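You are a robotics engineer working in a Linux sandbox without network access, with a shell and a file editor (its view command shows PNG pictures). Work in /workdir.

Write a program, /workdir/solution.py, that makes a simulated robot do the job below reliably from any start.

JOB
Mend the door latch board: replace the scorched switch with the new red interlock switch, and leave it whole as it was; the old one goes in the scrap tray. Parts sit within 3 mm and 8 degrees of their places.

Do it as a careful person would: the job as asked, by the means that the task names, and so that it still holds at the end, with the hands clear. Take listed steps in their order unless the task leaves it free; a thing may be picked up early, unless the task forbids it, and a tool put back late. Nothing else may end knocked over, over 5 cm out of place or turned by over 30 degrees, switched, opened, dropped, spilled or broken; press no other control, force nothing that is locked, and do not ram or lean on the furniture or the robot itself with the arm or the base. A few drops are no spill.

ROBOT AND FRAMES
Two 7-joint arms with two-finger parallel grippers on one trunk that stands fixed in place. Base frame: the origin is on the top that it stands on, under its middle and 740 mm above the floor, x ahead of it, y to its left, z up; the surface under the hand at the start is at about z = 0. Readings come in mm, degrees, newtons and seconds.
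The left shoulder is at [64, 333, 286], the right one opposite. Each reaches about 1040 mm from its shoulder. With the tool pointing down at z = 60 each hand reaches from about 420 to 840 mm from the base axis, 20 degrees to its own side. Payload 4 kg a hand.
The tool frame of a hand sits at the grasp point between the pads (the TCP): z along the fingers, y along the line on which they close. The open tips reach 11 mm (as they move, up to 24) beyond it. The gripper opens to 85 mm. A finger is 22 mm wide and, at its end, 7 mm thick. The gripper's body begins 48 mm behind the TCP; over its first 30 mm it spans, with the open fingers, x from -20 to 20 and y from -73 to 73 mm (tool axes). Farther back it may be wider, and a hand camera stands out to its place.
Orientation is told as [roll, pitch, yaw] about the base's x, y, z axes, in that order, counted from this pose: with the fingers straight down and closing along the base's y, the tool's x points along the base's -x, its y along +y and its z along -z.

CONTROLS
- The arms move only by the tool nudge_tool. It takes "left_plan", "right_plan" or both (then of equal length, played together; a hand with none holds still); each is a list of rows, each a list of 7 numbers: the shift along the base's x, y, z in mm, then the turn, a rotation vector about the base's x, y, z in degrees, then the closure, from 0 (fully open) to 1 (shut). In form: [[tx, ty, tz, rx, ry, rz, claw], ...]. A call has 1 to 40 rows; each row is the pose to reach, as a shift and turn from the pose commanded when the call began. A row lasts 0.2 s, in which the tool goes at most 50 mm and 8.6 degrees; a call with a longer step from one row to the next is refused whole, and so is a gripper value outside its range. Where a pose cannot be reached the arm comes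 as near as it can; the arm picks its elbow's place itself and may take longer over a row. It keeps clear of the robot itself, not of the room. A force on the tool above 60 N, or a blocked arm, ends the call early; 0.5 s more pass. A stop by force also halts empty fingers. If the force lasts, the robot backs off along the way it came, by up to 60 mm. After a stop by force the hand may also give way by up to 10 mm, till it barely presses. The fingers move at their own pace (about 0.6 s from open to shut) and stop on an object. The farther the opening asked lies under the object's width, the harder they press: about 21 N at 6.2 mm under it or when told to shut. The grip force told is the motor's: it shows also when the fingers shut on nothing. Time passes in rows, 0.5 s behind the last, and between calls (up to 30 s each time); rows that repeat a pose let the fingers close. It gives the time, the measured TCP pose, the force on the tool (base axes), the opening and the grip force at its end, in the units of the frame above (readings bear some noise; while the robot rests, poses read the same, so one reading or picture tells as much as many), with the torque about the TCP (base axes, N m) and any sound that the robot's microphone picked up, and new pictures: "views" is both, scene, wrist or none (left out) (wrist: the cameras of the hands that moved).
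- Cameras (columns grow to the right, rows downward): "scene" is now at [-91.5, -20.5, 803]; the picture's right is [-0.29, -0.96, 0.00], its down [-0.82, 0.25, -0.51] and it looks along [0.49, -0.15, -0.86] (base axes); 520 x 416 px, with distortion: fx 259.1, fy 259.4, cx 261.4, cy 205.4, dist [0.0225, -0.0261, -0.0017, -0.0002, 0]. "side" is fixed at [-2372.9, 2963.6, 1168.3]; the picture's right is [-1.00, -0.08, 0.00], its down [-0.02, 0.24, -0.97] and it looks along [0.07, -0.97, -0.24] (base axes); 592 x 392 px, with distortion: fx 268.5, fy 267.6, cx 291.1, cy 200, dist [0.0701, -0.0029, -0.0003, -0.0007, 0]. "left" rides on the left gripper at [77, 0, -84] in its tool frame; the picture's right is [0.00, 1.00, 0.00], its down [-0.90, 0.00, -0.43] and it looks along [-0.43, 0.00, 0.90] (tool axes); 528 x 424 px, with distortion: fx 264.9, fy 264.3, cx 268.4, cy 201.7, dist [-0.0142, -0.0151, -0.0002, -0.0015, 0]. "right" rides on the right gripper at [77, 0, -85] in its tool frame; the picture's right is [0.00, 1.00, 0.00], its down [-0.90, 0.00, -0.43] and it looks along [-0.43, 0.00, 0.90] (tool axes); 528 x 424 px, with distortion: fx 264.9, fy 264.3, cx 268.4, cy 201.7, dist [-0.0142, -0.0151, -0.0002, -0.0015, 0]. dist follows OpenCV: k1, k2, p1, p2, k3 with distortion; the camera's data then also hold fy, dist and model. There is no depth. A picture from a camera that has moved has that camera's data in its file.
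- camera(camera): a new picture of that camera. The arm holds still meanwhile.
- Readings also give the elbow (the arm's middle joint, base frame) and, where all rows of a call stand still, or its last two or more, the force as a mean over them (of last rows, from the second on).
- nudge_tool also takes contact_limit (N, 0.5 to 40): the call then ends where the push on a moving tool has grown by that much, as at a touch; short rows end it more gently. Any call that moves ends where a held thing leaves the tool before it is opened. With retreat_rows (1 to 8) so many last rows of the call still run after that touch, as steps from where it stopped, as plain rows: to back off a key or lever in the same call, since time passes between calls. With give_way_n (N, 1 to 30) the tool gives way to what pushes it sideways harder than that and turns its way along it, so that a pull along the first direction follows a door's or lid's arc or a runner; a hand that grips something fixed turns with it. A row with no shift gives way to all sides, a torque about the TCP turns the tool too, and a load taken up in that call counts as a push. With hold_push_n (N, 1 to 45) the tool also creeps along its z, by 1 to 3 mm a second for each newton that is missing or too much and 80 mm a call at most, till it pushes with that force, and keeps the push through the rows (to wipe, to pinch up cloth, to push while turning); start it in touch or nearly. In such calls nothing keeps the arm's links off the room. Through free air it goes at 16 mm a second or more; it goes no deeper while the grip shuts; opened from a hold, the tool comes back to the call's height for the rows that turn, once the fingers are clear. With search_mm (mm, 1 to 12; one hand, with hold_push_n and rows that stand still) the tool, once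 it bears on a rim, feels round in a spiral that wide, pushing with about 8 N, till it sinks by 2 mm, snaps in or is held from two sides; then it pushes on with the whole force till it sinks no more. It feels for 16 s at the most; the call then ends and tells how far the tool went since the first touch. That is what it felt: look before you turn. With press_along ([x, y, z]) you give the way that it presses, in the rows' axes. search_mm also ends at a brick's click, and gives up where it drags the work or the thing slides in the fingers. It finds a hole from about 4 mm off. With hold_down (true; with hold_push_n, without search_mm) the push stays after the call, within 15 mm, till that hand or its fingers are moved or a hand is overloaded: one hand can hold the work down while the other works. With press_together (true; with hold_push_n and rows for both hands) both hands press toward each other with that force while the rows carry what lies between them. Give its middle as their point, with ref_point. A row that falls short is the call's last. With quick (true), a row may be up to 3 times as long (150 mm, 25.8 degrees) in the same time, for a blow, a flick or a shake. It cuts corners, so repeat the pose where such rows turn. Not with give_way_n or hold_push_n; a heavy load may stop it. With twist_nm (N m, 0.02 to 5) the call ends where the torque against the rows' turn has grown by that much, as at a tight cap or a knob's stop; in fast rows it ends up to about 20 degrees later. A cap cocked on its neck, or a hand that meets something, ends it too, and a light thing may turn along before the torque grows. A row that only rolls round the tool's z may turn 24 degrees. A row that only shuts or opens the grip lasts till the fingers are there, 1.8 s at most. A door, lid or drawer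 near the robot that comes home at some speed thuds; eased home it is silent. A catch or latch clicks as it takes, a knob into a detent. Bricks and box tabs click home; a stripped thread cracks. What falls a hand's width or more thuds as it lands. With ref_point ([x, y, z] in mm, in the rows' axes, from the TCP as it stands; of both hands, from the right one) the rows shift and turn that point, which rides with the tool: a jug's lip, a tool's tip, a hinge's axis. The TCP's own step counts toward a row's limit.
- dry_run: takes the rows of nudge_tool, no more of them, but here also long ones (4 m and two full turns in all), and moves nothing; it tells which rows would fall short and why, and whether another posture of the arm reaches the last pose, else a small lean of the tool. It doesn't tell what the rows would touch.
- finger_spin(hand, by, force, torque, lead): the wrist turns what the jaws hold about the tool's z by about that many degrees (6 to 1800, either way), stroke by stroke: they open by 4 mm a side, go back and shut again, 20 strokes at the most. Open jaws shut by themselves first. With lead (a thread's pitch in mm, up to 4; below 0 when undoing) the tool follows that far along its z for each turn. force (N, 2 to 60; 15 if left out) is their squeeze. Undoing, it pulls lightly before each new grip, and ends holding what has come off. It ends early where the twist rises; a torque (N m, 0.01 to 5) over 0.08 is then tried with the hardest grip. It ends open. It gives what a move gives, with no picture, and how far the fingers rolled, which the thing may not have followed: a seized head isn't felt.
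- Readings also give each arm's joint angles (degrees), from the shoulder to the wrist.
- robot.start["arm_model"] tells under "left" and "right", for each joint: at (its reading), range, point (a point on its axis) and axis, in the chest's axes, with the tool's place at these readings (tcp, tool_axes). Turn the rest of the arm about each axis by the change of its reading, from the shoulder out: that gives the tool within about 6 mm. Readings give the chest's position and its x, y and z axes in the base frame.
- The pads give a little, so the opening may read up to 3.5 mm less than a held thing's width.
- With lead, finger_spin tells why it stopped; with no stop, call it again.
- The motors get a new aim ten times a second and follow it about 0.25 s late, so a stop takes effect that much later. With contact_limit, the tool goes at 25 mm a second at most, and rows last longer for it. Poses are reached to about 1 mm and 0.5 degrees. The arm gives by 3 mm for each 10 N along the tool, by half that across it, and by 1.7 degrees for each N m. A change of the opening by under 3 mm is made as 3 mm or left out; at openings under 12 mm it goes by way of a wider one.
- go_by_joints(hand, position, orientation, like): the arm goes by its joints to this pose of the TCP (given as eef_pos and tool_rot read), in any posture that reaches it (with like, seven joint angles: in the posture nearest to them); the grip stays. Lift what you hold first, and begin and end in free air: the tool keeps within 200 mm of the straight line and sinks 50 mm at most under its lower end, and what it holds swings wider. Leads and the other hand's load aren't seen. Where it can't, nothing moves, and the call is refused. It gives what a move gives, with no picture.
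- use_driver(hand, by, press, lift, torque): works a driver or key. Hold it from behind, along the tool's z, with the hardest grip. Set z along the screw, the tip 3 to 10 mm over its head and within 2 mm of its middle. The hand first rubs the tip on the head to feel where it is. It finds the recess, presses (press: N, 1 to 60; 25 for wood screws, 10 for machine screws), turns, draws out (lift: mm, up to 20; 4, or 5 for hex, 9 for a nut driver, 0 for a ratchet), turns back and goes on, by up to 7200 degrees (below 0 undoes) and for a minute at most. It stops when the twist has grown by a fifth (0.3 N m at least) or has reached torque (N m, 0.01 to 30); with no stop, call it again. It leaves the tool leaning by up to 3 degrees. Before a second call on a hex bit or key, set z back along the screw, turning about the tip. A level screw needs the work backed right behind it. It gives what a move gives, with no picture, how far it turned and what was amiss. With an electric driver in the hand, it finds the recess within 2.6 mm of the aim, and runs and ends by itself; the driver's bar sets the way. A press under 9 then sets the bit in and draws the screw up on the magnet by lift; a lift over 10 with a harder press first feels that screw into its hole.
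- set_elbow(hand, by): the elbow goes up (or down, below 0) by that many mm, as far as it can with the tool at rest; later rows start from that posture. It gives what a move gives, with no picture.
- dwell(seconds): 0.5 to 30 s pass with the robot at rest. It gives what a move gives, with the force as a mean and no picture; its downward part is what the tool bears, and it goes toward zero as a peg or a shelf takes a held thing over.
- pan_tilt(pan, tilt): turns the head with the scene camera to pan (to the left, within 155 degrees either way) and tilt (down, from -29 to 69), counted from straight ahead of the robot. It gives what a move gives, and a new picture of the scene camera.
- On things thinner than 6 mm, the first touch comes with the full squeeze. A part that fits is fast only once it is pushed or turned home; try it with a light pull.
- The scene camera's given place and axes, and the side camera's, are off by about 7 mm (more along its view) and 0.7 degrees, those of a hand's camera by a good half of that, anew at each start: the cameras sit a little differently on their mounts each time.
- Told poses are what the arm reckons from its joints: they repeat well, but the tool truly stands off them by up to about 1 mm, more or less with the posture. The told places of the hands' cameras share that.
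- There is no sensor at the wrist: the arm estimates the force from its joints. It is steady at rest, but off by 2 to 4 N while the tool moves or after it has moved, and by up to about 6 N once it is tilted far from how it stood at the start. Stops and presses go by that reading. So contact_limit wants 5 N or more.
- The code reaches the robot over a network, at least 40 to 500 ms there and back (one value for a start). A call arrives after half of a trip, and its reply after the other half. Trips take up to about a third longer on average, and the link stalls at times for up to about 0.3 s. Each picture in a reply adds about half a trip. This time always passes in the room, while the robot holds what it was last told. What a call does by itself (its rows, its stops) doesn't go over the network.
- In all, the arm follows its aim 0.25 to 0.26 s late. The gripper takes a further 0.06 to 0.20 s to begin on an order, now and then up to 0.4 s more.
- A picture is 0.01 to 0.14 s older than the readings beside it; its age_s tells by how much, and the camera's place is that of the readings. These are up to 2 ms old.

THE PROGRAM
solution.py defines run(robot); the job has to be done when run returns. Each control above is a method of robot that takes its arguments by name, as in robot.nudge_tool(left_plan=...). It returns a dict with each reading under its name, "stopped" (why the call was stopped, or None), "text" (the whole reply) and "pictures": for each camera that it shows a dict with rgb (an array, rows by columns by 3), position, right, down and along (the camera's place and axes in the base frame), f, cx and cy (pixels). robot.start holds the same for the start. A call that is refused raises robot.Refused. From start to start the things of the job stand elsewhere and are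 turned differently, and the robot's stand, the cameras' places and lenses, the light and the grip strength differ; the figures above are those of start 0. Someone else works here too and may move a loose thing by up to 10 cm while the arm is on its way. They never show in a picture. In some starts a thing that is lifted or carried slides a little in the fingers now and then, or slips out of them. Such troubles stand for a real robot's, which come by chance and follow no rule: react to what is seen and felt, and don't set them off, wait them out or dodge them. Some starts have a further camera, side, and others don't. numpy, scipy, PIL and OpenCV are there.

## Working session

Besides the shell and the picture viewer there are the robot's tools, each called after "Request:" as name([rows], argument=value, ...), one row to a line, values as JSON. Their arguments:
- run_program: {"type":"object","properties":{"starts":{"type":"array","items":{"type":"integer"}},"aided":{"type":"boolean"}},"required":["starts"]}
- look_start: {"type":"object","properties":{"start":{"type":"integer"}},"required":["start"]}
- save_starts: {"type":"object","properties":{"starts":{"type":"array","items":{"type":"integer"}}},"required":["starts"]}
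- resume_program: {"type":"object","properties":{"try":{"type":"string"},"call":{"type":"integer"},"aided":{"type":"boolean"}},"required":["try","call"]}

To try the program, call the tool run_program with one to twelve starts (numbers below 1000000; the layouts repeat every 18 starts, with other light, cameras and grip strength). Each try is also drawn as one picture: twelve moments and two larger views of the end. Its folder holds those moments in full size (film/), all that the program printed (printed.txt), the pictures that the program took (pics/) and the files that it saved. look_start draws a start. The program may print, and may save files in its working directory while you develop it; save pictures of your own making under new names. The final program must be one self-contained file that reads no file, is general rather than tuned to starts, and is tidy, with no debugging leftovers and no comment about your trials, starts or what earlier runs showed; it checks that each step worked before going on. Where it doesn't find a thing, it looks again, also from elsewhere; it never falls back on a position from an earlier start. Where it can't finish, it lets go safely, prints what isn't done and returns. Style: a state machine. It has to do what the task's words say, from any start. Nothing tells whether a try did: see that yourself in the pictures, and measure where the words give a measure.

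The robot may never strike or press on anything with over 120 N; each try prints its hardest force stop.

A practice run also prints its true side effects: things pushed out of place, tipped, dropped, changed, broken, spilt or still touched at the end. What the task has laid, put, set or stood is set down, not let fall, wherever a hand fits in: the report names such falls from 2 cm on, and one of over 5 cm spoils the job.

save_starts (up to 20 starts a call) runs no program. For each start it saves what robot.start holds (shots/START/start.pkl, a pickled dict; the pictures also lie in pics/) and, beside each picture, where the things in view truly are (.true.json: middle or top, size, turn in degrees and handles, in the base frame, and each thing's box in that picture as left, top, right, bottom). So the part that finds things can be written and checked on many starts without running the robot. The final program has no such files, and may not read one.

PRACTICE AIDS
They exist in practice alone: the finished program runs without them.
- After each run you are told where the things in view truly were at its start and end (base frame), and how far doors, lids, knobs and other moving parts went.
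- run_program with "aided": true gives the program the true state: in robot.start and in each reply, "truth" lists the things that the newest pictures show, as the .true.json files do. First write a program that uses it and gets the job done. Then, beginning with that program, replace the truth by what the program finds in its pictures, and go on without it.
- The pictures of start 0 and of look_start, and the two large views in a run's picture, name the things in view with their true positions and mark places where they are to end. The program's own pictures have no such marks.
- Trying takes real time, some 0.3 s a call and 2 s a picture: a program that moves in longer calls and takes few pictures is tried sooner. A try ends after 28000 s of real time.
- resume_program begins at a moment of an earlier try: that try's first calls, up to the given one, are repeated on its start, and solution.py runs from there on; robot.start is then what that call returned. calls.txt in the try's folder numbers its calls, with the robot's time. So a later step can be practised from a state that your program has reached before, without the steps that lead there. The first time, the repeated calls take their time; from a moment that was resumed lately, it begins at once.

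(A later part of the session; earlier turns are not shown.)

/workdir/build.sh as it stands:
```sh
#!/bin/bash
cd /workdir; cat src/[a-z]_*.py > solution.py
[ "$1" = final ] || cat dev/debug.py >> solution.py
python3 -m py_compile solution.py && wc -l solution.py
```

```bash
cd /workdir && cat src/d_arm.py dev/debug.py
```

```text
# ------------------------------------------------------------------------------- arms

UPPER_ARM, FOREARM, HAND = 420.8, 314.3, 309.5
HAND_BALLS = np.array([     # the hand's envelope in its tool frame: x, y, z, radius
    [0, 0, -310, 50], [0, 0, -260, 50], [0, 0, -210, 50], [0, 0, -165, 50], [0, 0, -120, 48],
    [0, 0, -75, 42], [0, 35, -45, 27], [0, -35, -45, 27], [0, 15, 3, 20], [0, -15, 3, 20],
    [67, 0, -90, 30]], float)
MAST_BALLS = np.array([[0, 0, 25, 52], [0, 0, 75, 40], [5, 0, 120, 42], [-55, 0, 125, 45],
                       [-91, -10, 800, 75]]
                      + [[-10 - 0.1 * z, 0, z, 28] for z in range(160, 760, 40)], float)
HIGH = 400.0                # a TCP height that clears everything on the table
INWARD = 35.0               # an arm folds and unfolds turned this far toward the middle
FOLDED = (-25.0, 40.0, 20.0)        # shoulder, elbow and wrist angles
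HALF_FOLDED = (-12.0, 62.0, 58.0)
UNFOLDED = (0.0, 85.0, 95.0)


def gap_between(balls, others):
    distance = np.linalg.norm(balls[:, None, :3] - others[None, :, :3], axis=2)
    return (distance - balls[:, None, 3] - others[None, :, 3]).min()


def balls_along(start, end, radius, count):
    return np.c_[np.linspace(start, end, count), np.full(count, float(radius))]


class Linkage:
    """The kinematics of one arm."""

    def __init__(self, start, side):
        model = start["arm_model"][side]
        chest = Pose(start["chest position"], np.array(start["chest axes"]).T)
        self.at = np.array(model["at"])
        self.limits = np.array(model["range"])
        self.points = chest.apply(model["point"])
        self.axes = np.array(model["axis"]) @ chest.R.T
        self.axes /= np.linalg.norm(self.axes, axis=1, keepdims=True)
        tool_axes = Rotation.from_matrix(np.array(model["tool_axes"]).T).as_matrix()
        self.tool = chest @ Pose(model["tcp"], tool_axes)
        self.shoulder = np.r_[self.points[0, :2], self.points[1, 2]]
        self.sense = np.sign(self.axes[0, 2])       # the two arms count their turns mirrored

    def forward(self, joints):
        """The tool's pose, and each joint's point and axis."""
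        turns = turn(self.axes * (np.asarray(joints) - self.at)[:, None])
        link, points, axes = Pose(), [], []
        for point, axis, rotation in zip(self.points, self.axes, turns):
            points.append(link.apply(point))
            axes.append(link.R @ axis)
            link = link @ Pose(point - rotation @ point, rotation)
        return link @ self.tool, np.array(points), np.array(axes)

    def upright(self, azimuth, bends, roll=0.0):
        """The posture that lies in the vertical plane at this azimuth."""
        shoulder, elbow, wrist = bends
        return np.array([azimuth * self.sense, shoulder, 0, elbow, 0, wrist, roll * self.sense])

    def inverse(self, pose, swing):
        """Joint angles for a tool pose, elbow up and swung aside by `swing`; or None."""
        span = pose.apply([0, 0, -HAND]) - self.shoulder
        length = np.linalg.norm(span)
        cosine = (length ** 2 - UPPER_ARM ** 2 - FOREARM ** 2) / (2 * UPPER_ARM * FOREARM)
        if not -0.85 < cosine < 1.0:
            return None
        elbow = np.arccos(cosine)
        shoulder = (np.arccos(span[2] / length)
                    - np.arctan2(FOREARM * np.sin(elbow), UPPER_ARM + FOREARM * cosine))
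        joints = self.upright(bearing(span), np.degrees([shoulder, elbow, np.pi - shoulder - elbow]),
                              wrap(pose.yaw - bearing(span) - 180.0))
        for _ in range(20):
            joints[2] += np.clip(swing - joints[2], -12.5, 12.5)
            tool, points, axes = self.forward(joints)
            error = np.r_[pose.p - tool.p, 300 * np.radians(turn_vector(pose.R @ tool.R.T))]
            if np.abs(error).max() < 1.0 and joints[2] == swing:
                return wrap(joints)
            jacobian = np.vstack([np.cross(axes, tool.p - points).T, 300 * axes.T])
            jacobian[:, 2] = 0.0
            step = np.degrees(np.linalg.solve(jacobian.T @ jacobian + 30 * np.eye(7),
                                              jacobian.T @ error))
            joints += step / max(1.0, np.abs(step).max() / 25.0)
        return None

    def column_balls(self):
        return balls_along(self.shoulder * [1, 1, 0], self.shoulder, 58, 7)

    def link_balls(self, joints):
        points = self.forward(joints)[1]
        return np.vstack([balls_along(self.shoulder, points[3], 55, 9),
                          balls_along(points[3], points[5], 48, 7)])


class Arm:
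    """One arm: finds postures and ways that keep clear, and moves along them."""

    def __init__(self, robot, side, room):
        self.robot, self.side, self.room = robot, side, room
        self.reading = dict(robot.start)
        self.linkage = Linkage(robot.start, side)
        self.inward = -INWARD * np.sign(self.linkage.shoulder[1])
        other = Linkage(robot.start, "right" if side == "left" else "left")
        self.fixed_balls = np.vstack([MAST_BALLS, other.column_balls(),
                                      other.link_balls(other.upright(-self.inward, FOLDED))])
        self.aim = self.pose            # the commanded pose, as far as it is known
        self.claw = 0.0
        self.load = None                # the part in the fingers
        self.hold = None                # its pose in the tool's frame
        self.folded = False
        self.mount = Pose()             # how the camera sits off its told place
        self.calibrated = False

    # readings

    def read(self, name):
        return self.reading[f"{self.side}_{name}"]

    @property
    def pose(self):
        rotation = Rotation.from_euler("xyz", self.read("tool_rot"), degrees=True)
        return Pose(self.read("eef_pos"), rotation.as_matrix() @ FINGERS_DOWN)

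    @property
    def joints(self):
        return np.array(self.read("joint angles"))

    @property
    def roll(self):
        return self.joints[6] * self.linkage.sense

    @property
    def opening(self):
        return self.read("opening")

    def look(self):
        picture = self.robot.camera(camera=self.side)["pictures"][self.side]
        return View(picture, self.pose, self.opening, self.mount)

    # planning

    def hand_clearance(self, pose):
        balls = HAND_BALLS
        if self.load:
            ends = self.load.shape.corners[self.load.shape.corners[:, 0].argsort()[[0, -1]]]
            balls = np.vstack([balls, balls_along(*self.hold.apply(ends), 10, 5)])
        balls = np.c_[pose.apply(balls[:, :3]), balls[:, 3]]
        return min(gap_between(balls, self.fixed_balls),
                   gap_between(balls, self.linkage.column_balls()),
                   self.room.clearance(balls))

    def posture(self, pose):
        """The strain of the easiest posture for a pose, and its joints; (inf, None) if none."""
        best = (np.inf, None)
        hand_gap = self.hand_clearance(pose)
        if hand_gap < 3:
            return best
        for swing in (0.0, 25.0, -25.0, 50.0, -50.0):
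            if best[0] < abs(swing) / 50.0 + 0.3:
                break
            joints = self.linkage.inverse(pose, swing)
            if joints is None:
                continue
            slack = np.minimum(joints - self.linkage.limits[:, 0], self.linkage.limits[:, 1] - joints)
            gap = min(hand_gap, gap_between(self.linkage.link_balls(joints), self.fixed_balls))
            if gap < 3 or np.any(slack < [10, 10, 10, 2, 10, 5, 15]) or joints[3] < 14:
                continue
            strain = (abs(swing) / 50.0 + max(0, 35 - gap) / 10.0 + max(0, 55 - slack[6]) / 20.0
                      + max(0, joints[3] - 136) / 3.0 + max(0, 35 - joints[3]) / 10.0
                      + max(0, 18 - abs(joints[5])) / 9.0)
            if strain < best[0]:
                best = (strain, joints)
        return best

    def polar(self, pose, roll_near):
        """A pose as azimuth and radius from the shoulder, height, wrist roll and tilt."""
        offset = pose.p - self.linkage.shoulder
        roll = roll_near + wrap(pose.yaw - bearing(offset) - 180.0 - roll_near)
        return np.array([bearing(offset), np.hypot(*offset[:2]), pose.p[2], roll, pose.tilt])

    def from_polar(self, polar):
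        azimuth, radius, z, roll, tilt = polar
        p = self.linkage.shoulder * [1, 1, 0] + radius * heading(azimuth) + z * UP
        return Pose.of_tool(p, roll + azimuth + 180.0, tilt)

    def sweep(self, start, end):
        """The poses of a move that is straight in polar terms, one to a row."""
        change = np.abs(end - start)
        length = np.linalg.norm([np.radians(change[0]) * max(start[1], end[1]), *change[1:3]])
        angle = np.hypot(end[0] + end[3] - start[0] - start[3], change[4])
        rows = int(max(length / 40.0, angle / 7.5)) + 1
        return [self.from_polar(polar) for polar in np.linspace(start, end, rows + 1)[1:]]

    def route(self, start, end):
        """The poses of a way that keeps the hand clear, going round by one point if it must."""
        ends = min(self.hand_clearance(self.from_polar(polar)) for polar in (start, end))
        wanted = min(15.0, ends - 3.0)
        azimuths = np.add.outer(np.linspace(start[0], end[0], 3), [-12, 0, 12]).ravel()
        heights = max(start[2], end[2]) + np.array([0, 120, 240])
        detours = [np.array(via) for via in itertools.product(
            azimuths, (270, 350, 430, 510, 590), heights, np.linspace(start[3], end[3], 3), end[4:])]
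        weights = np.array([7.0, 1.0, 1.0, 1.0, 1.0])
        detours.sort(key=lambda via: np.linalg.norm((via - start) * weights)
                     + np.linalg.norm((via - end) * weights))
        for via in [None] + detours:
            if via is None:
                poses = self.sweep(start, end)
            elif self.posture(self.from_polar(via))[1] is not None:
                poses = self.sweep(start, via) + self.sweep(via, end)
            else:
                continue
            if all(self.hand_clearance(pose) >= wanted for pose in poses):
                return poses
        raise Trouble(f"the {self.side} hand finds no clear way")

    # moving

    def run_rows(self, poses, **options):
        rows = [[*(pose.p - self.aim.p), *turn_vector(pose.R @ self.aim.R.T), self.claw]
                for pose in poses]
        reply = self.robot.nudge_tool(**{f"{self.side}_plan": np.array(rows).tolist()}, **options)
        self.reading.update(reply)
        self.aim = self.pose if reply["stopped"] else poses[-1]
        if not options and self.is_at(self.aim):
            self.aim = self.aim.toward(self.pose, 0.3)      # evens out the scatter of single moves
        self.check_load()
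        return reply

    def check_load(self):
        if self.load and self.opening < self.load.width - 4:
            part, self.load = self.load, None
            part.pose, part.place, part.lost = self.pose @ self.hold, Place.LOOSE, True
            raise Trouble(f"the {part.name} slipped out of the fingers")

    def is_at(self, pose):
        return self.pose.is_near(pose, 4.0, 2.0)

    def straight(self, goal, step=35.0, **options):
        """A short straight move in rows of `step` mm."""
        distance, angle = self.aim.apart(goal)
        rows = min(int(max(distance / step, angle / 7.5)) + 1, 40)
        return self.run_rows([self.aim.toward(goal, (row + 1) / rows) for row in range(rows)], **options)

    def rise_to(self, z, step=35.0):
        if self.aim.p[2] < z - 1.0:
            self.straight(self.aim.at_height(z), step)

    def by_joints(self, joints, pose=None):
        pose = pose or self.linkage.forward(joints)[0]
        orientation = Rotation.from_matrix(pose.R @ FINGERS_DOWN).as_euler("xyz", degrees=True)
        self.reading.update(self.robot.go_by_joints(
            hand=self.side, position=pose.p.tolist(), orientation=orientation.tolist(),
            like=joints.tolist()))
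        self.aim = self.pose
        self.check_load()

    def travel(self, goal):
        """Goes through free air to a pose, and ends in about the posture planned for it."""
        joints = self.posture(goal)[1]
        if joints is None:
            raise Trouble(f"the {self.side} hand cannot reach {goal.p.round()}")
        poses = self.route(self.polar(self.aim, self.roll),
                           self.polar(goal, joints[6] * self.linkage.sense))
        for first in range(0, len(poses), 20):
            leg = poses[first:first + 20]
            self.run_rows(leg)
            if not self.is_at(leg[-1]):
                self.catch_up(leg)
        elbow = self.linkage.forward(joints)[1][3]
        if (np.linalg.norm(self.read("elbow") - elbow) > 110
                or abs(self.joints[6] - joints[6]) > 40):
            self.by_joints(joints, goal)

    def catch_up(self, leg):
        """Finishes by the joints a leg on which the arm's own choice of posture got stuck."""
        if np.linalg.norm(self.read("contact_force")) > 15:
            raise Trouble(f"the {self.side} hand met something on its way")
        joints = self.posture(leg[-1])[1]
        if joints is None:
            raise Trouble(f"the {self.side} arm got stuck on its way")
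        self.by_joints(joints, leg[-1])

    def viewpoints(self, point, z, ahead, count, sway=0.0):
        """Up to `count` poses, turned well apart, from which the camera sees a point."""
        offset = point - self.linkage.shoulder
        azimuth = bearing(offset)
        radius = np.clip(np.hypot(*offset[:2]), 270.0, 700.0 - 0.4 * z)
        centre = self.from_polar([azimuth, radius, z, 0.0, 0.0]).p
        rolls = np.linspace(-135.0, 135.0, 10) * (-1 if self.roll > 0 else 1)
        choices = []
        for roll in rolls:
            turned = Pose.of_thing(centre, azimuth + 180.0 + roll)
            poses = [Pose.of_tool(turned.apply([ahead, side, 0]), turned.yaw) for side in (-sway, sway)]
            poses = [pose for pose in poses if self.posture(pose)[0] < 3.0]
            if poses:
                choices.append(poses)
        picks = np.unique(np.linspace(0, len(choices) - 1, count).round().astype(int)) if choices else []
        return [choices[pick][-(order % 2)] for order, pick in enumerate(picks)]

    def set_opening(self, width):
        claw = float(np.clip(1.0 - width / FULL_OPENING, 0.0, 1.0))
        if claw != self.claw:
            self.claw = claw
            self.run_rows([self.aim] * 4)

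    def fold(self):
        """Lifts the hand clear and folds the arm up over its base."""
        if self.folded:
            return
        azimuth = self.polar(self.pose, 0.0)[0]
        if azimuth / self.inward > 1.0:
            azimuth = self.inward
        self.travel(self.from_polar([azimuth, 310.0, HIGH, np.clip(self.roll, -90, 90), 0.0]))
        self.by_joints(self.linkage.upright(azimuth, HALF_FOLDED, self.roll))
        self.by_joints(self.linkage.upright(self.inward, FOLDED, self.roll))
        self.folded = True

    def unfold(self):
        if self.folded:
            for bends in (HALF_FOLDED, UNFOLDED):
                self.by_joints(self.linkage.upright(self.inward, bends, self.roll))
            self.folded = False




# ======================= development instrumentation (not part of the final file)
import pickle as _pk, time as _tm, re as _re
np.set_printoptions(precision=2, suppress=True, linewidth=220)
_LOG = open("log.txt", "w")
_N = [0]
def _log(*a):
    print(*a, file=_LOG, flush=True)
def _ps(p):
    return None if p is None else f"{p.p.round(2)} y{wrap(p.yaw):.1f} t{p.tilt:.1f}"
def _wrap(cls, name, before=None, after=None):
    f = getattr(cls, name)
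    def g(s, *a, **k):
        if before: before(s, *a, **k)
        r = f(s, *a, **k)
        if after: after(s, r, *a, **k)
        return r
    setattr(cls, name, g)
def _look(self):
    reply = self.robot.camera(camera=self.side); picture = reply["pictures"][self.side]
    _N[0] += 1
    J = _JOB[0]
    _pk.dump(dict(pic=picture, tool=(self.pose.p, self.pose.R), opening=self.opening, mount=(self.mount.p, self.mount.R),
                  hold=(self.load.name, self.hold.p, self.hold.R) if self.load else None, truth=reply.get("truth"),
                  things={t.name + str(i): (t.pose.p, t.pose.R) for i, t in enumerate(J.room.things) if t.pose}), open(f"v{_N[0]:03d}.pkl", "wb"))
    _log(f"  look v{_N[0]:03d} {self.side} {_ps(self.pose)}")
    return View(picture, self.pose, self.opening, self.mount)
Arm.look = _look
_JOB = [None]
_wrap(Job, "run", before=lambda s: _JOB.__setitem__(0, s))
for _n in "prepare search remove_cap remove_bar scrap_old fit_switch fit_bar fit_cap inspect recover give_up withdraw".split():
    _wrap(Job, _n, before=lambda s, _n=_n: _log(f"== {_n} t={s.arm.reading['time']} cpu={_tm.process_time():.0f}"))
_fo = fit_outline
def fit_outline(views, shape, pose, spread, *a, **k):
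    f = _fo(views, shape, pose, spread, *a, **k)
    name = [n for n in "BOARD TRAY SWITCH BAR CAP".split() if globals()[n] is shape]
    _log(f"    fit {name} {_ps(f.pose)} d={(f.pose.p - pose.p).round(2)} dy={wrap(f.pose.yaw - pose.yaw):.2f} sup={f.support:.2f}" + (f" mount {f.mount.p} {turn_vector(f.mount.R)}" if len(views) > 1 else ""))
    return f
_sp = spot
def spot(views, shape, *a, **k):
    r = _sp(views, shape, *a, **k)
    _log(f"    spot {[n for n in 'LEAFLET BOARD TRAY SWITCH BAR CAP'.split() if globals()[n] is shape]} {r[0]:.2f} {_ps(r[1])}")
    return r
_ti = Trouble.__init__
Trouble.__init__ = lambda s, m: (_log("!! " + m), _ti(s, m))[1]
class _Robot:
    def __init__(s, r): s.r, s.start, s.Refused, s.n = r, r.start, r.Refused, 0
    def __getattr__(s, name):
        def call(**k):
            s.n += 1
            try: r = getattr(s.r, name)(**k)
            except s.Refused as e:
                _log(f"  #{s.n} {name} REFUSED {e}"); raise
            if name != "camera":
                side = k.get("hand") or ("left" if "left_plan" in k else "right")
                o = {a: b for a, b in k.items() if a in ("contact_limit", "search_mm", "hold_push_n")}
                heard = _re.findall(r"heard[^\n]*", r["text"])
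                rows = k.get(side + "_plan", [[0] * 7])
                _log(f"  #{s.n} {name[:5]} {side[0]} n={len(rows)} d={np.round(rows[-1][:3], 1)} {o or ''} -> {np.array(r[side + '_eef_pos'])} {np.array(r[side + '_tool_rot'])} F={np.array(r[side + '_contact_force'])} o={r[side + '_opening']} {r['stopped'] or ''} {heard or ''}")
            return r
        return call
_run = run
def run(robot):
    _run(_Robot(robot))
```

```bash
cd /workdir && cat src/f_job.py
```

```text
# -------------------------------------------------------------------------------- job

HOVER = 100.0           # TCP height for carrying and for a close look
FINGER_PLAY = 12.0      # the fingers come down this much wider than a part
TOUCH = 7.0             # N
CAP_PUSH = 32.0         # N
MOST_TROUBLES = 24


class State(Enum):
    PREPARE = auto()
    SEARCH = auto()
    REMOVE_CAP = auto()
    REMOVE_BAR = auto()
    SCRAP_OLD = auto()
    FIT_SWITCH = auto()
    FIT_BAR = auto()
    FIT_CAP = auto()
    INSPECT = auto()
    RECOVER = auto()
    GIVE_UP = auto()
    WITHDRAW = auto()
    END = auto()


def cheapest(options, extra_cost):
    """Of (cost, option) pairs the one that costs least once its extra cost is counted in."""
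    best = (np.inf, None)
    for cost, option in sorted(options, key=lambda pair: pair[0]):
        if cost >= best[0]:
            break
        cost += extra_cost(option)
        if cost < best[0]:
            best = (cost, option)
    return best


class Job:
    """The state machine: each state does one step, checks it and names the next state."""

    def __init__(self, robot):
        self.robot = robot
        self.room = Room()
        self.arms = [Arm(robot, side, self.room) for side in ("left", "right")]
        self.arm = min(self.arms, key=lambda arm: abs(arm.pose.p[1]))
        self.stations = [0.65 * (self.arms[0].pose.p + self.arms[1].pose.p) / 2.0]
        self.troubles = 0
        self.inspected = False

    def run(self):
        steps = {
            State.PREPARE: self.prepare, State.SEARCH: self.search,
            State.REMOVE_CAP: self.remove_cap, State.REMOVE_BAR: self.remove_bar,
            State.SCRAP_OLD: self.scrap_old, State.FIT_SWITCH: self.fit_switch,
            State.FIT_BAR: self.fit_bar, State.FIT_CAP: self.fit_cap,
            State.INSPECT: self.inspect, State.RECOVER: self.recover,
            State.GIVE_UP: self.give_up, State.WITHDRAW: self.withdraw}
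        state = State.PREPARE
        while state is not State.END:
            try:
                state = steps[state]() or self.next_state()
            except (Trouble, self.robot.Refused) as trouble:
                print(f"{state.name}: {trouble}")
                self.troubles += 1
                if state in (State.GIVE_UP, State.WITHDRAW):
                    state = State.WITHDRAW if state is State.GIVE_UP else State.END
                else:
                    state = State.RECOVER if self.troubles < MOST_TROUBLES else State.GIVE_UP
        undone = self.undone()
        print("Not done: " + "; ".join(undone) if undone else "The latch board is mended.")

    def next_state(self):
        room = self.room
        if room.lost():
            return State.SEARCH
        if room.new.place is not Place.BOARD:
            if any(cap.place is Place.BOARD for cap in room.caps):
                return State.REMOVE_CAP
            if room.bar.place is Place.BOARD:
                return State.REMOVE_BAR
        if room.old.place is not Place.TRAY:
            return State.SCRAP_OLD
        if room.new.place is not Place.BOARD:
            return State.FIT_SWITCH
        if room.bar.place is not Place.BOARD:
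            return State.FIT_BAR
        if any(cap.place is not Place.BOARD for cap in room.caps):
            return State.FIT_CAP
        return State.WITHDRAW if self.inspected else State.INSPECT

    def undone(self):
        room = self.room
        undone = [f"the {part.name} is not on the board" for part in room.parts
                  if part is not room.old and part.place is not Place.BOARD]
        if room.old.place is not Place.TRAY:
            undone.append("the scorched switch is not in the scrap tray")
        return undone or ([] if self.inspected else ["the board is not inspected"])

    # states

    def prepare(self):
        for arm in self.arms:
            arm.rise_to(HIGH)
        self.engage(self.arm)
        self.survey(self.stations[0])

    def search(self):
        thing = self.room.lost()[0]
        if thing.pose is not None and self.room.leaflet.pose:
            self.engage(self.arm_for(thing.pose.p))
            for pose in self.arm.viewpoints(thing.pose.p, 230.0, 0.0, 4):
                self.arm.travel(pose)
                self.room.search(thing, [self.arm.look()], thing.pose.p, 1.5 * SEARCH_RADIUS)
                if not thing.lost:
                    return
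        self.survey(self.next_station())
        if thing.lost:
            raise Trouble(f"the {thing.name} is not to be seen")

    def remove_cap(self):
        self.lay_aside(next(cap for cap in self.room.caps if cap.place is Place.BOARD))

    def remove_bar(self):
        self.lay_aside(self.room.bar)

    def scrap_old(self):
        room = self.room

        def spots():
            return [(0.0, room.tray.pose.at_height(TRAY_FLOOR).turned(yaw)) for yaw in range(0, 360, 30)]

        if not self.take(room.old, spots):
            return
        spot_in_tray = self.carry_to(spots, room.tray)[0]
        view = self.set_down(room.tray.pose @ spot_in_tray)
        if view.share("yellow", room.old.pose.apply(flat_grid((-4, 0, 4), (-9, 0, 9), 10.0))) > 0.5:
            room.old.lost = True
            raise Trouble("the scorched switch does not lie where it was put")
        room.old.place = Place.TRAY

    def fit_switch(self):
        self.fit(self.room.new)

    def fit_bar(self):
        self.fit(self.room.bar)

    def fit_cap(self):
        self.fit(next(cap for cap in self.room.caps if cap.place is not Place.BOARD))

    def inspect(self):
        self.inspected = True

    def recover(self):
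        arm = self.arm
        if arm.folded:
            return
        if not arm.load:
            arm.set_opening(max(arm.opening, 30.0))
        arm.rise_to(HOVER, 10.0)
        if arm.load:
            self.put_on_mat(lambda: self.room.free_spots(arm.load, arm.pose.p))

    def give_up(self):
        if self.arm.load:
            self.set_down((self.arm.pose @ self.arm.hold).at_height(0.0))
        return State.WITHDRAW

    def withdraw(self):
        if not self.arm.folded:
            self.arm.rise_to(HOVER + 30.0)
        return State.END

    # looking

    def survey(self, station):
        self.engage(self.arm_for(station))
        views = []
        for pose in self.arm.viewpoints(station, HIGH, 0.0, 4):
            self.arm.travel(pose)
            views.append(self.arm.look())
        self.room.map_mat(views)
        for thing in self.room.lost() if views else []:
            self.room.search(thing, views, station, 500.0)

    def next_station(self):
        """A place over bare mat, within reach and far from those looked from so far."""
        points = self.room.mat_points[::8, ::8].reshape(-1, 3)
        points = points[(self.room.free_room(points) > 70.0) & (flat_distance(points, np.zeros(3)) < 520.0)]
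        if not len(points):
            return self.stations[0]
        apart = np.min([flat_distance(points, station) for station in self.stations], axis=0)
        self.stations.append(points[np.abs(apart - 260.0).argmin()])
        return self.stations[-1]

    def arm_for(self, point):
        """The working arm, unless the other one is clearly better placed to look at a point."""
        return min(self.arms, key=lambda arm: abs(flat_distance(point, arm.linkage.shoulder) - 430.0)
                   + 150.0 * (arm is not self.arm))

    def engage(self, arm):
        for other in self.arms:
            if other is not arm:
                other.fold()
        self.arm = arm
        arm.unfold()

    def calibrate(self):
        """Finds the camera's true place on the hand from views of the board's white plate."""
        arm, board = self.arm, self.room.board
        views = []
        for pose in arm.viewpoints(board.pose.p, 130.0, 35.0, 4, sway=25.0):
            arm.travel(pose)
            views.append(arm.look())
        if len(views) < 2:
            raise Trouble(f"the {arm.side} camera cannot be brought over the board")
        board.lost = True
        self.room.search(board, views, board.pose.p, SEARCH_RADIUS)
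        fit = fit_outline(views, BOARD, board.pose, (10, 10, 0, 0, 0, 5), mount_spread=(4, 4, 7, 0.4, 0.4, 0.4),
                          reaches=(20, 12, 6, 3, 2, 2))
        if board.lost or fit.support < MATCHED:
            board.lost = True
            raise Trouble("the views of the latch board do not agree")
        for view in views:
            view.camera = view.camera @ fit.mount
        self.room.note(board, fit.pose, views)
        arm.mount, arm.calibrated = arm.mount @ fit.mount, True

    def measure_hold(self, view):
        """Measures how the part sits between the fingers."""
        arm, part = self.arm, self.arm.load
        long = part.shape is BAR
        level = Pose.of_thing(view.tool.p, view.tool.yaw)
        fit = fit_outline([view], part.shape, view.tool @ arm.hold,
                          (4, 1, 2 * long, 0, 3 * long, 1 * long), axes=level.R)
        if fit.support < MATCHED:
            raise Trouble(f"the {part.name} sits badly in the fingers")
        arm.hold = view.tool.inverse() @ fit.pose

    # planning

    def effort(self, arm, tool):
        """How hard it is to work at a tool pose, and to see the board from there."""
        effort = arm.posture(tool)[0]
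        if effort < np.inf:
            effort = max(effort, arm.posture(tool.at_height(HOVER))[0])
        if self.room.board.distance_to(tool.p) == 0.0:
            effort += self.room.board.distance_to(tool.apply([77.0, 0.0, -85.0])) / 60.0
        return effort

    def best_target(self, arm, hold, targets, yaw):
        """The easiest of the targets for a part held so, by a hand that comes turned to `yaw`."""
        grip = hold.inverse()
        options = [(cost + abs(wrap(target.yaw + grip.yaw - yaw)) / 360.0, target) for cost, target in targets]
        return cheapest(options, lambda target: self.effort(arm, target @ grip))

    def best_grasp(self, part, source, targets):
        """The easiest arm, hold and turn of a part for taking it from a pose to one of the targets."""
        sources = [(0.0, source.turned(yaw)) for yaw in part.turns]
        chosen = {}

        def cost_of(option):
            arm, hold = option
            cost, chosen[option] = self.best_target(arm, hold, sources, arm.pose.yaw)
            if cost < np.inf:
                cost += self.best_target(arm, hold, targets, (chosen[option] @ hold.inverse()).yaw)[0]
            return cost

        option = cheapest([(cost + 2.0 * (arm is not self.arm), (arm, hold))
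                           for arm in self.arms for cost, hold in part.holds], cost_of)[1]
        return option and (*option, wrap(chosen[option].yaw - source.yaw))

    # handling

    def lay_aside(self, part):
        def spots():
            return self.room.free_spots(part, part.pose.p)

        if self.take(part, spots):
            self.put_on_mat(spots)

    def take(self, part, targets):
        """Takes a part up for one of the targets; False if it could only be brought nearer."""
        if self.best_grasp(part, part.pose, targets()):
            self.pick(part, targets)
            return True
        middle = (part.pose.p + targets()[0][1].p) / 2.0 if targets() else part.pose.p
        spots = sorted(self.room.free_spots(part, middle), key=lambda pair: pair[0])
        halfway = list(itertools.islice(
            (pair for pair in spots[:600:5] if self.best_grasp(part, pair[1], targets())), 25))
        self.pick(part, lambda: halfway)
        self.put_on_mat(lambda: halfway)
        return False

    def pick(self, part, targets):
        room = self.room
        seen = room.board if part.place is Place.BOARD else part
        for _ in range(5):
            grasp = self.best_grasp(part, part.pose, targets())
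            if not grasp:
                raise Trouble(f"no hand can reach the {part.name}")
            arm, hold, yaw = grasp
            self.engage(arm)
            if not arm.calibrated:
                self.calibrate()
                continue
            planned = part.pose.turned(yaw) @ hold.inverse()
            arm.travel(planned.at_height(HOVER))
            arm.set_opening(part.width + FINGER_PLAY)
            room.measure(seen, arm.look())
            tool = part.pose.turned(yaw) @ hold.inverse()
            if tool.is_near(planned, 15.0, 10.0):
                break
        else:
            raise Trouble(f"the {part.name} does not stay put")

        arm.straight(tool.shifted(18.0 * UP))
        room.measure(seen, arm.look())
        tool = part.pose.turned(yaw) @ hold.inverse()
        if flat_distance(tool.p, arm.pose.p) > 5.0:
            raise Trouble(f"the {part.name} has been moved")
        arm.straight(tool, 3.0, contact_limit=TOUCH)
        if arm.pose.p[2] > tool.p[2] + 2.5:
            part.lost = seen is part
            raise Trouble(f"the fingers met something above the {part.name}")
        arm.set_opening(0.0)
        if abs(arm.opening - part.width) > 2.5:
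            part.lost = seen is part
            raise Trouble(f"the fingers did not get hold of the {part.name}")
        rise = part.pin_length + 6.0 if part.place is Place.BOARD else 6.0
        arm.load, arm.hold = part, arm.pose.inverse() @ part.pose.turned(yaw)
        part.place = Place.HAND
        arm.straight(arm.aim.shifted(rise * UP), 2.0, contact_limit=35.0)
        arm.rise_to(HOVER, 10.0)

    def carry_to(self, targets, landmark):
        """Carries the load over the best target; gives it in the landmark's frame, and the view."""
        arm = self.arm
        for _ in range(4):
            target = self.best_target(arm, arm.hold, targets(), arm.pose.yaw)[1]
            if target is None:
                raise Trouble(f"the {arm.side} hand cannot bring the {arm.load.name} to its place")
            arm.travel((target @ arm.hold.inverse()).at_height(HOVER))
            before, view = landmark.pose, arm.look()
            self.room.measure(landmark, self.past_load(view))
            if landmark.pose.is_near(before, 15.0, 10.0):
                return before.inverse() @ target, view
        raise Trouble(f"the {landmark.name} does not stay put")

    def past_load(self, view):
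        return view.without([(view.tool @ self.arm.hold).apply(self.arm.load.shape.corners)])

    def put_on_mat(self, spots):
        arm, part = self.arm, self.arm.load
        target = self.best_target(arm, arm.hold, spots(), arm.pose.yaw)[1]
        if target is None:
            raise Trouble(f"there is no free place for the {part.name}")
        arm.travel((target @ arm.hold.inverse()).at_height(HOVER))
        length, width = part.footprint + 18.0
        area = target.apply(flat_grid(np.arange(-length, length, 2.0), np.arange(-width, width, 2.0), 0.0))
        if self.past_load(arm.look()).share("green", area) < 0.93:
            self.room.rule_out(target.p)
            raise Trouble(f"the place meant for the {part.name} is not free")
        self.room.measure(part, self.set_down(target))

    def set_down(self, target):
        """Lowers the load till it rests, lets go, and looks at it from above."""
        arm, part = self.arm, self.arm.load
        tool = target @ arm.hold.inverse()
        arm.straight(tool.at_height(min(tool.p[2] + 30.0, arm.aim.p[2])), 10.0)
        reply = arm.straight(tool.shifted(-6.0 * UP), 2.0, contact_limit=TOUCH)
        part.pose = (arm.pose @ arm.hold)
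        if not reply["stopped"] or part.pose.p[2] > target.p[2] + 12.0:
            self.room.rule_out(target.p)
            raise Trouble(f"the {part.name} found no footing")
        part.pose = Pose.of_thing(part.pose.p, part.pose.yaw).at_height(target.p[2])
        return self.let_go(Place.LOOSE)

    def let_go(self, place):
        arm, part = self.arm, self.arm.load
        part.place, arm.load = place, None
        arm.set_opening(part.width + FINGER_PLAY)
        arm.rise_to(HOVER, 10.0)
        return arm.look()

    def fit(self, part):
        """Puts a part on its pins or posts."""
        room = self.room

        def seats():
            return [(0.0, (room.board.pose @ part.seat).turned(yaw)) for yaw in part.turns]

        if not self.take(part, seats):
            return
        arm = self.arm
        seat, view = self.carry_to(seats, room.board)
        self.measure_hold(view)
        for _ in range(4):
            ready = (room.board.pose @ seat).shifted((part.pin_length + 3.0) * UP)
            arm.straight(ready @ arm.hold.inverse(), 3.0, contact_limit=TOUCH)
            view = arm.look()
            self.measure_hold(view)
            room.measure(room.board, self.past_load(view))
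            tool = room.board.pose @ seat @ arm.hold.inverse()
            arm.straight(tool.at_height(arm.aim.p[2]))
            arm.straight(tool.shifted(-5.0 * UP), 1.0, contact_limit=TOUCH)
            height = arm.pose.p[2] - tool.p[2]
            if height < 3.0:
                break
            arm.look()
        else:
            raise Trouble(f"the {part.name} did not go on")
        snapped = part.shape is CAP and self.push_home(8.0)
        part.pose = room.board.pose @ part.seat
        view = self.let_go(Place.BOARD)
        if not self.is_seated(part, view):
            part.place, part.lost = Place.LOOSE, True
            raise Trouble(f"the {part.name} is not in its place")
        if part.shape is CAP and not snapped:
            self.press(part)

    def push_home(self, depth):
        """Pushes straight down and eases off again; True if a snap was heard."""
        arm = self.arm
        start = arm.aim
        reply = arm.straight(start.shifted(-depth * UP), 0.5, contact_limit=CAP_PUSH)
        arm.straight(start.at_height(arm.pose.p[2]), contact_limit=40.0)
        return "snap" in reply["text"]

    def press(self, cap):
        """Presses a cap home with the tips of the shut fingers."""
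        arm = self.arm
        arm.set_opening(0.0)
        top = cap.pose.apply([0.0, 0.0, cap.shape.corners[:, 2].max()])
        tool = Pose(top, arm.aim.R) @ Pose([0.0, 0.0, -TIP_REACH])
        arm.straight(tool.shifted(12.0 * UP), 3.0, contact_limit=TOUCH)
        arm.straight(tool.shifted(-5.0 * UP), 1.0, contact_limit=TOUCH)
        self.push_home(13.0)
        arm.rise_to(HOVER, 10.0)
        arm.set_opening(cap.width + FINGER_PLAY)

    def is_seated(self, part, view):
        room = self.room
        room.measure(room.board, view)
        seat = room.board.pose @ part.seat
        fit = fit_outline([view], part.shape, seat, (2, 2, 0, 0, 0, 2 * (part.shape is not CAP)), reaches=(4, 2, 2))
        return fit.support > MATCHED and fit.pose.is_near(seat, 2.0, 4.0)


def run(robot):
    Job(robot).run()
```

```bash
cd /workdir && ./build.sh && cat dev/sum.py dev/lg.sh dev/base.py
```

```text
1459 solution.py
import sys,glob,re
for d in sorted(glob.glob(f'runs/{sys.argv[1]}_start*'),key=lambda x:int(x.split('start')[1])):
    L=open(d+'/log.txt').read().split('\n'); st=''; out=[]
    for i,l in enumerate(L):
        if l.startswith('=='): st=l.split()[1]; 
        if l.startswith('!!') or 'REFUSED' in l: out.append(f'{st}@{i}:{l[3:90]}')
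    n=lambda k:sum(k in l for l in L)
    print(d[5:],'snap',n('snap'),'joints',n('go_by'),'looks',n(' look '),'|',' ; '.join(out[:8]),f'(+{len(out)-8})' if len(out)>8 else '')
#!/bin/bash
sed -n "$2,$3p" /workdir/runs/$1/log.txt | sed -E "s/stopped in row [0-9]+ \((left|right) hand\): the force on the tool changed by as much as was asked/TOUCH/; s/'contact_limit': /cl/; s/ +/ /g; s/\[ /[/g; s/nudge //" | cut -c1-${4:-190}
import sys; sys.path.insert(0,'dev')
from truth import *
import pickle,time,glob
for f in sorted(glob.glob('src/[a-z]_*.py')): exec(compile(open(f).read(),f,'exec'))
np.set_printoptions(precision=2,suppress=True,linewidth=200)
def mk(d,mount=None):
    v=View(d['pic'],Pose(*d['tool']),d['opening'],mount or Pose()); v.raw=d['pic']['rgb']; return v
def old(f,mount=None):
    d=pickle.load(open(f,'rb')); r=d.get('r') or d.get('rd') or d
    return d,r
def draw(v,items,scale=1,crop=None):
    im=v.raw.copy(); im[v.clear==0]=im[v.clear==0]//2+np.array([0,0,70],np.uint8)
    x0,y0,x1,y1=crop or (0,0,528,424)
    im=cv2.resize(im[y0:y1,x0:x1],None,fx=scale,fy=scale,interpolation=cv2.INTER_CUBIC)
    for shape,pose in items:
        p=(v.project(pose.apply(shape.corners))-[x0,y0]+.5)*scale-.5
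        h=cv2.convexHull(np.clip(p*16,-1e5,1e5).astype(np.int32)); cv2.polylines(im,[h],True,(0,255,255),1,cv2.LINE_AA,4)
    return im
def save(ims,cols,name='a'):
    H=max(i.shape[0] for i in ims);W=max(i.shape[1] for i in ims)
    ims=[cv2.copyMakeBorder(i,0,H-i.shape[0],0,W-i.shape[1],0) for i in ims]
    while len(ims)%cols: ims.append(np.zeros_like(ims[0]))
    cv2.imwrite(f'view/{name}.png',np.vstack([np.hstack(ims[i:i+cols]) for i in range(0,len(ims),cols)])[:,:,::-1])
def ov(f,mount=None,side='right'):
    d=pickle.load(open(f,'rb')); r=d['rep']
    tool=Pose(r[side+'_eef_pos'],Rotation.from_euler('xyz',r[side+'_tool_rot'],degrees=True).as_matrix()@FINGERS_DOWN)
    v=View(d['pic'],tool,r[side+'_opening'],mount or Pose()); v.raw=d['pic']['rgb']; v.opening=r[side+'_opening']; v.name=f.split('/')[-1][:-4]; return v
```

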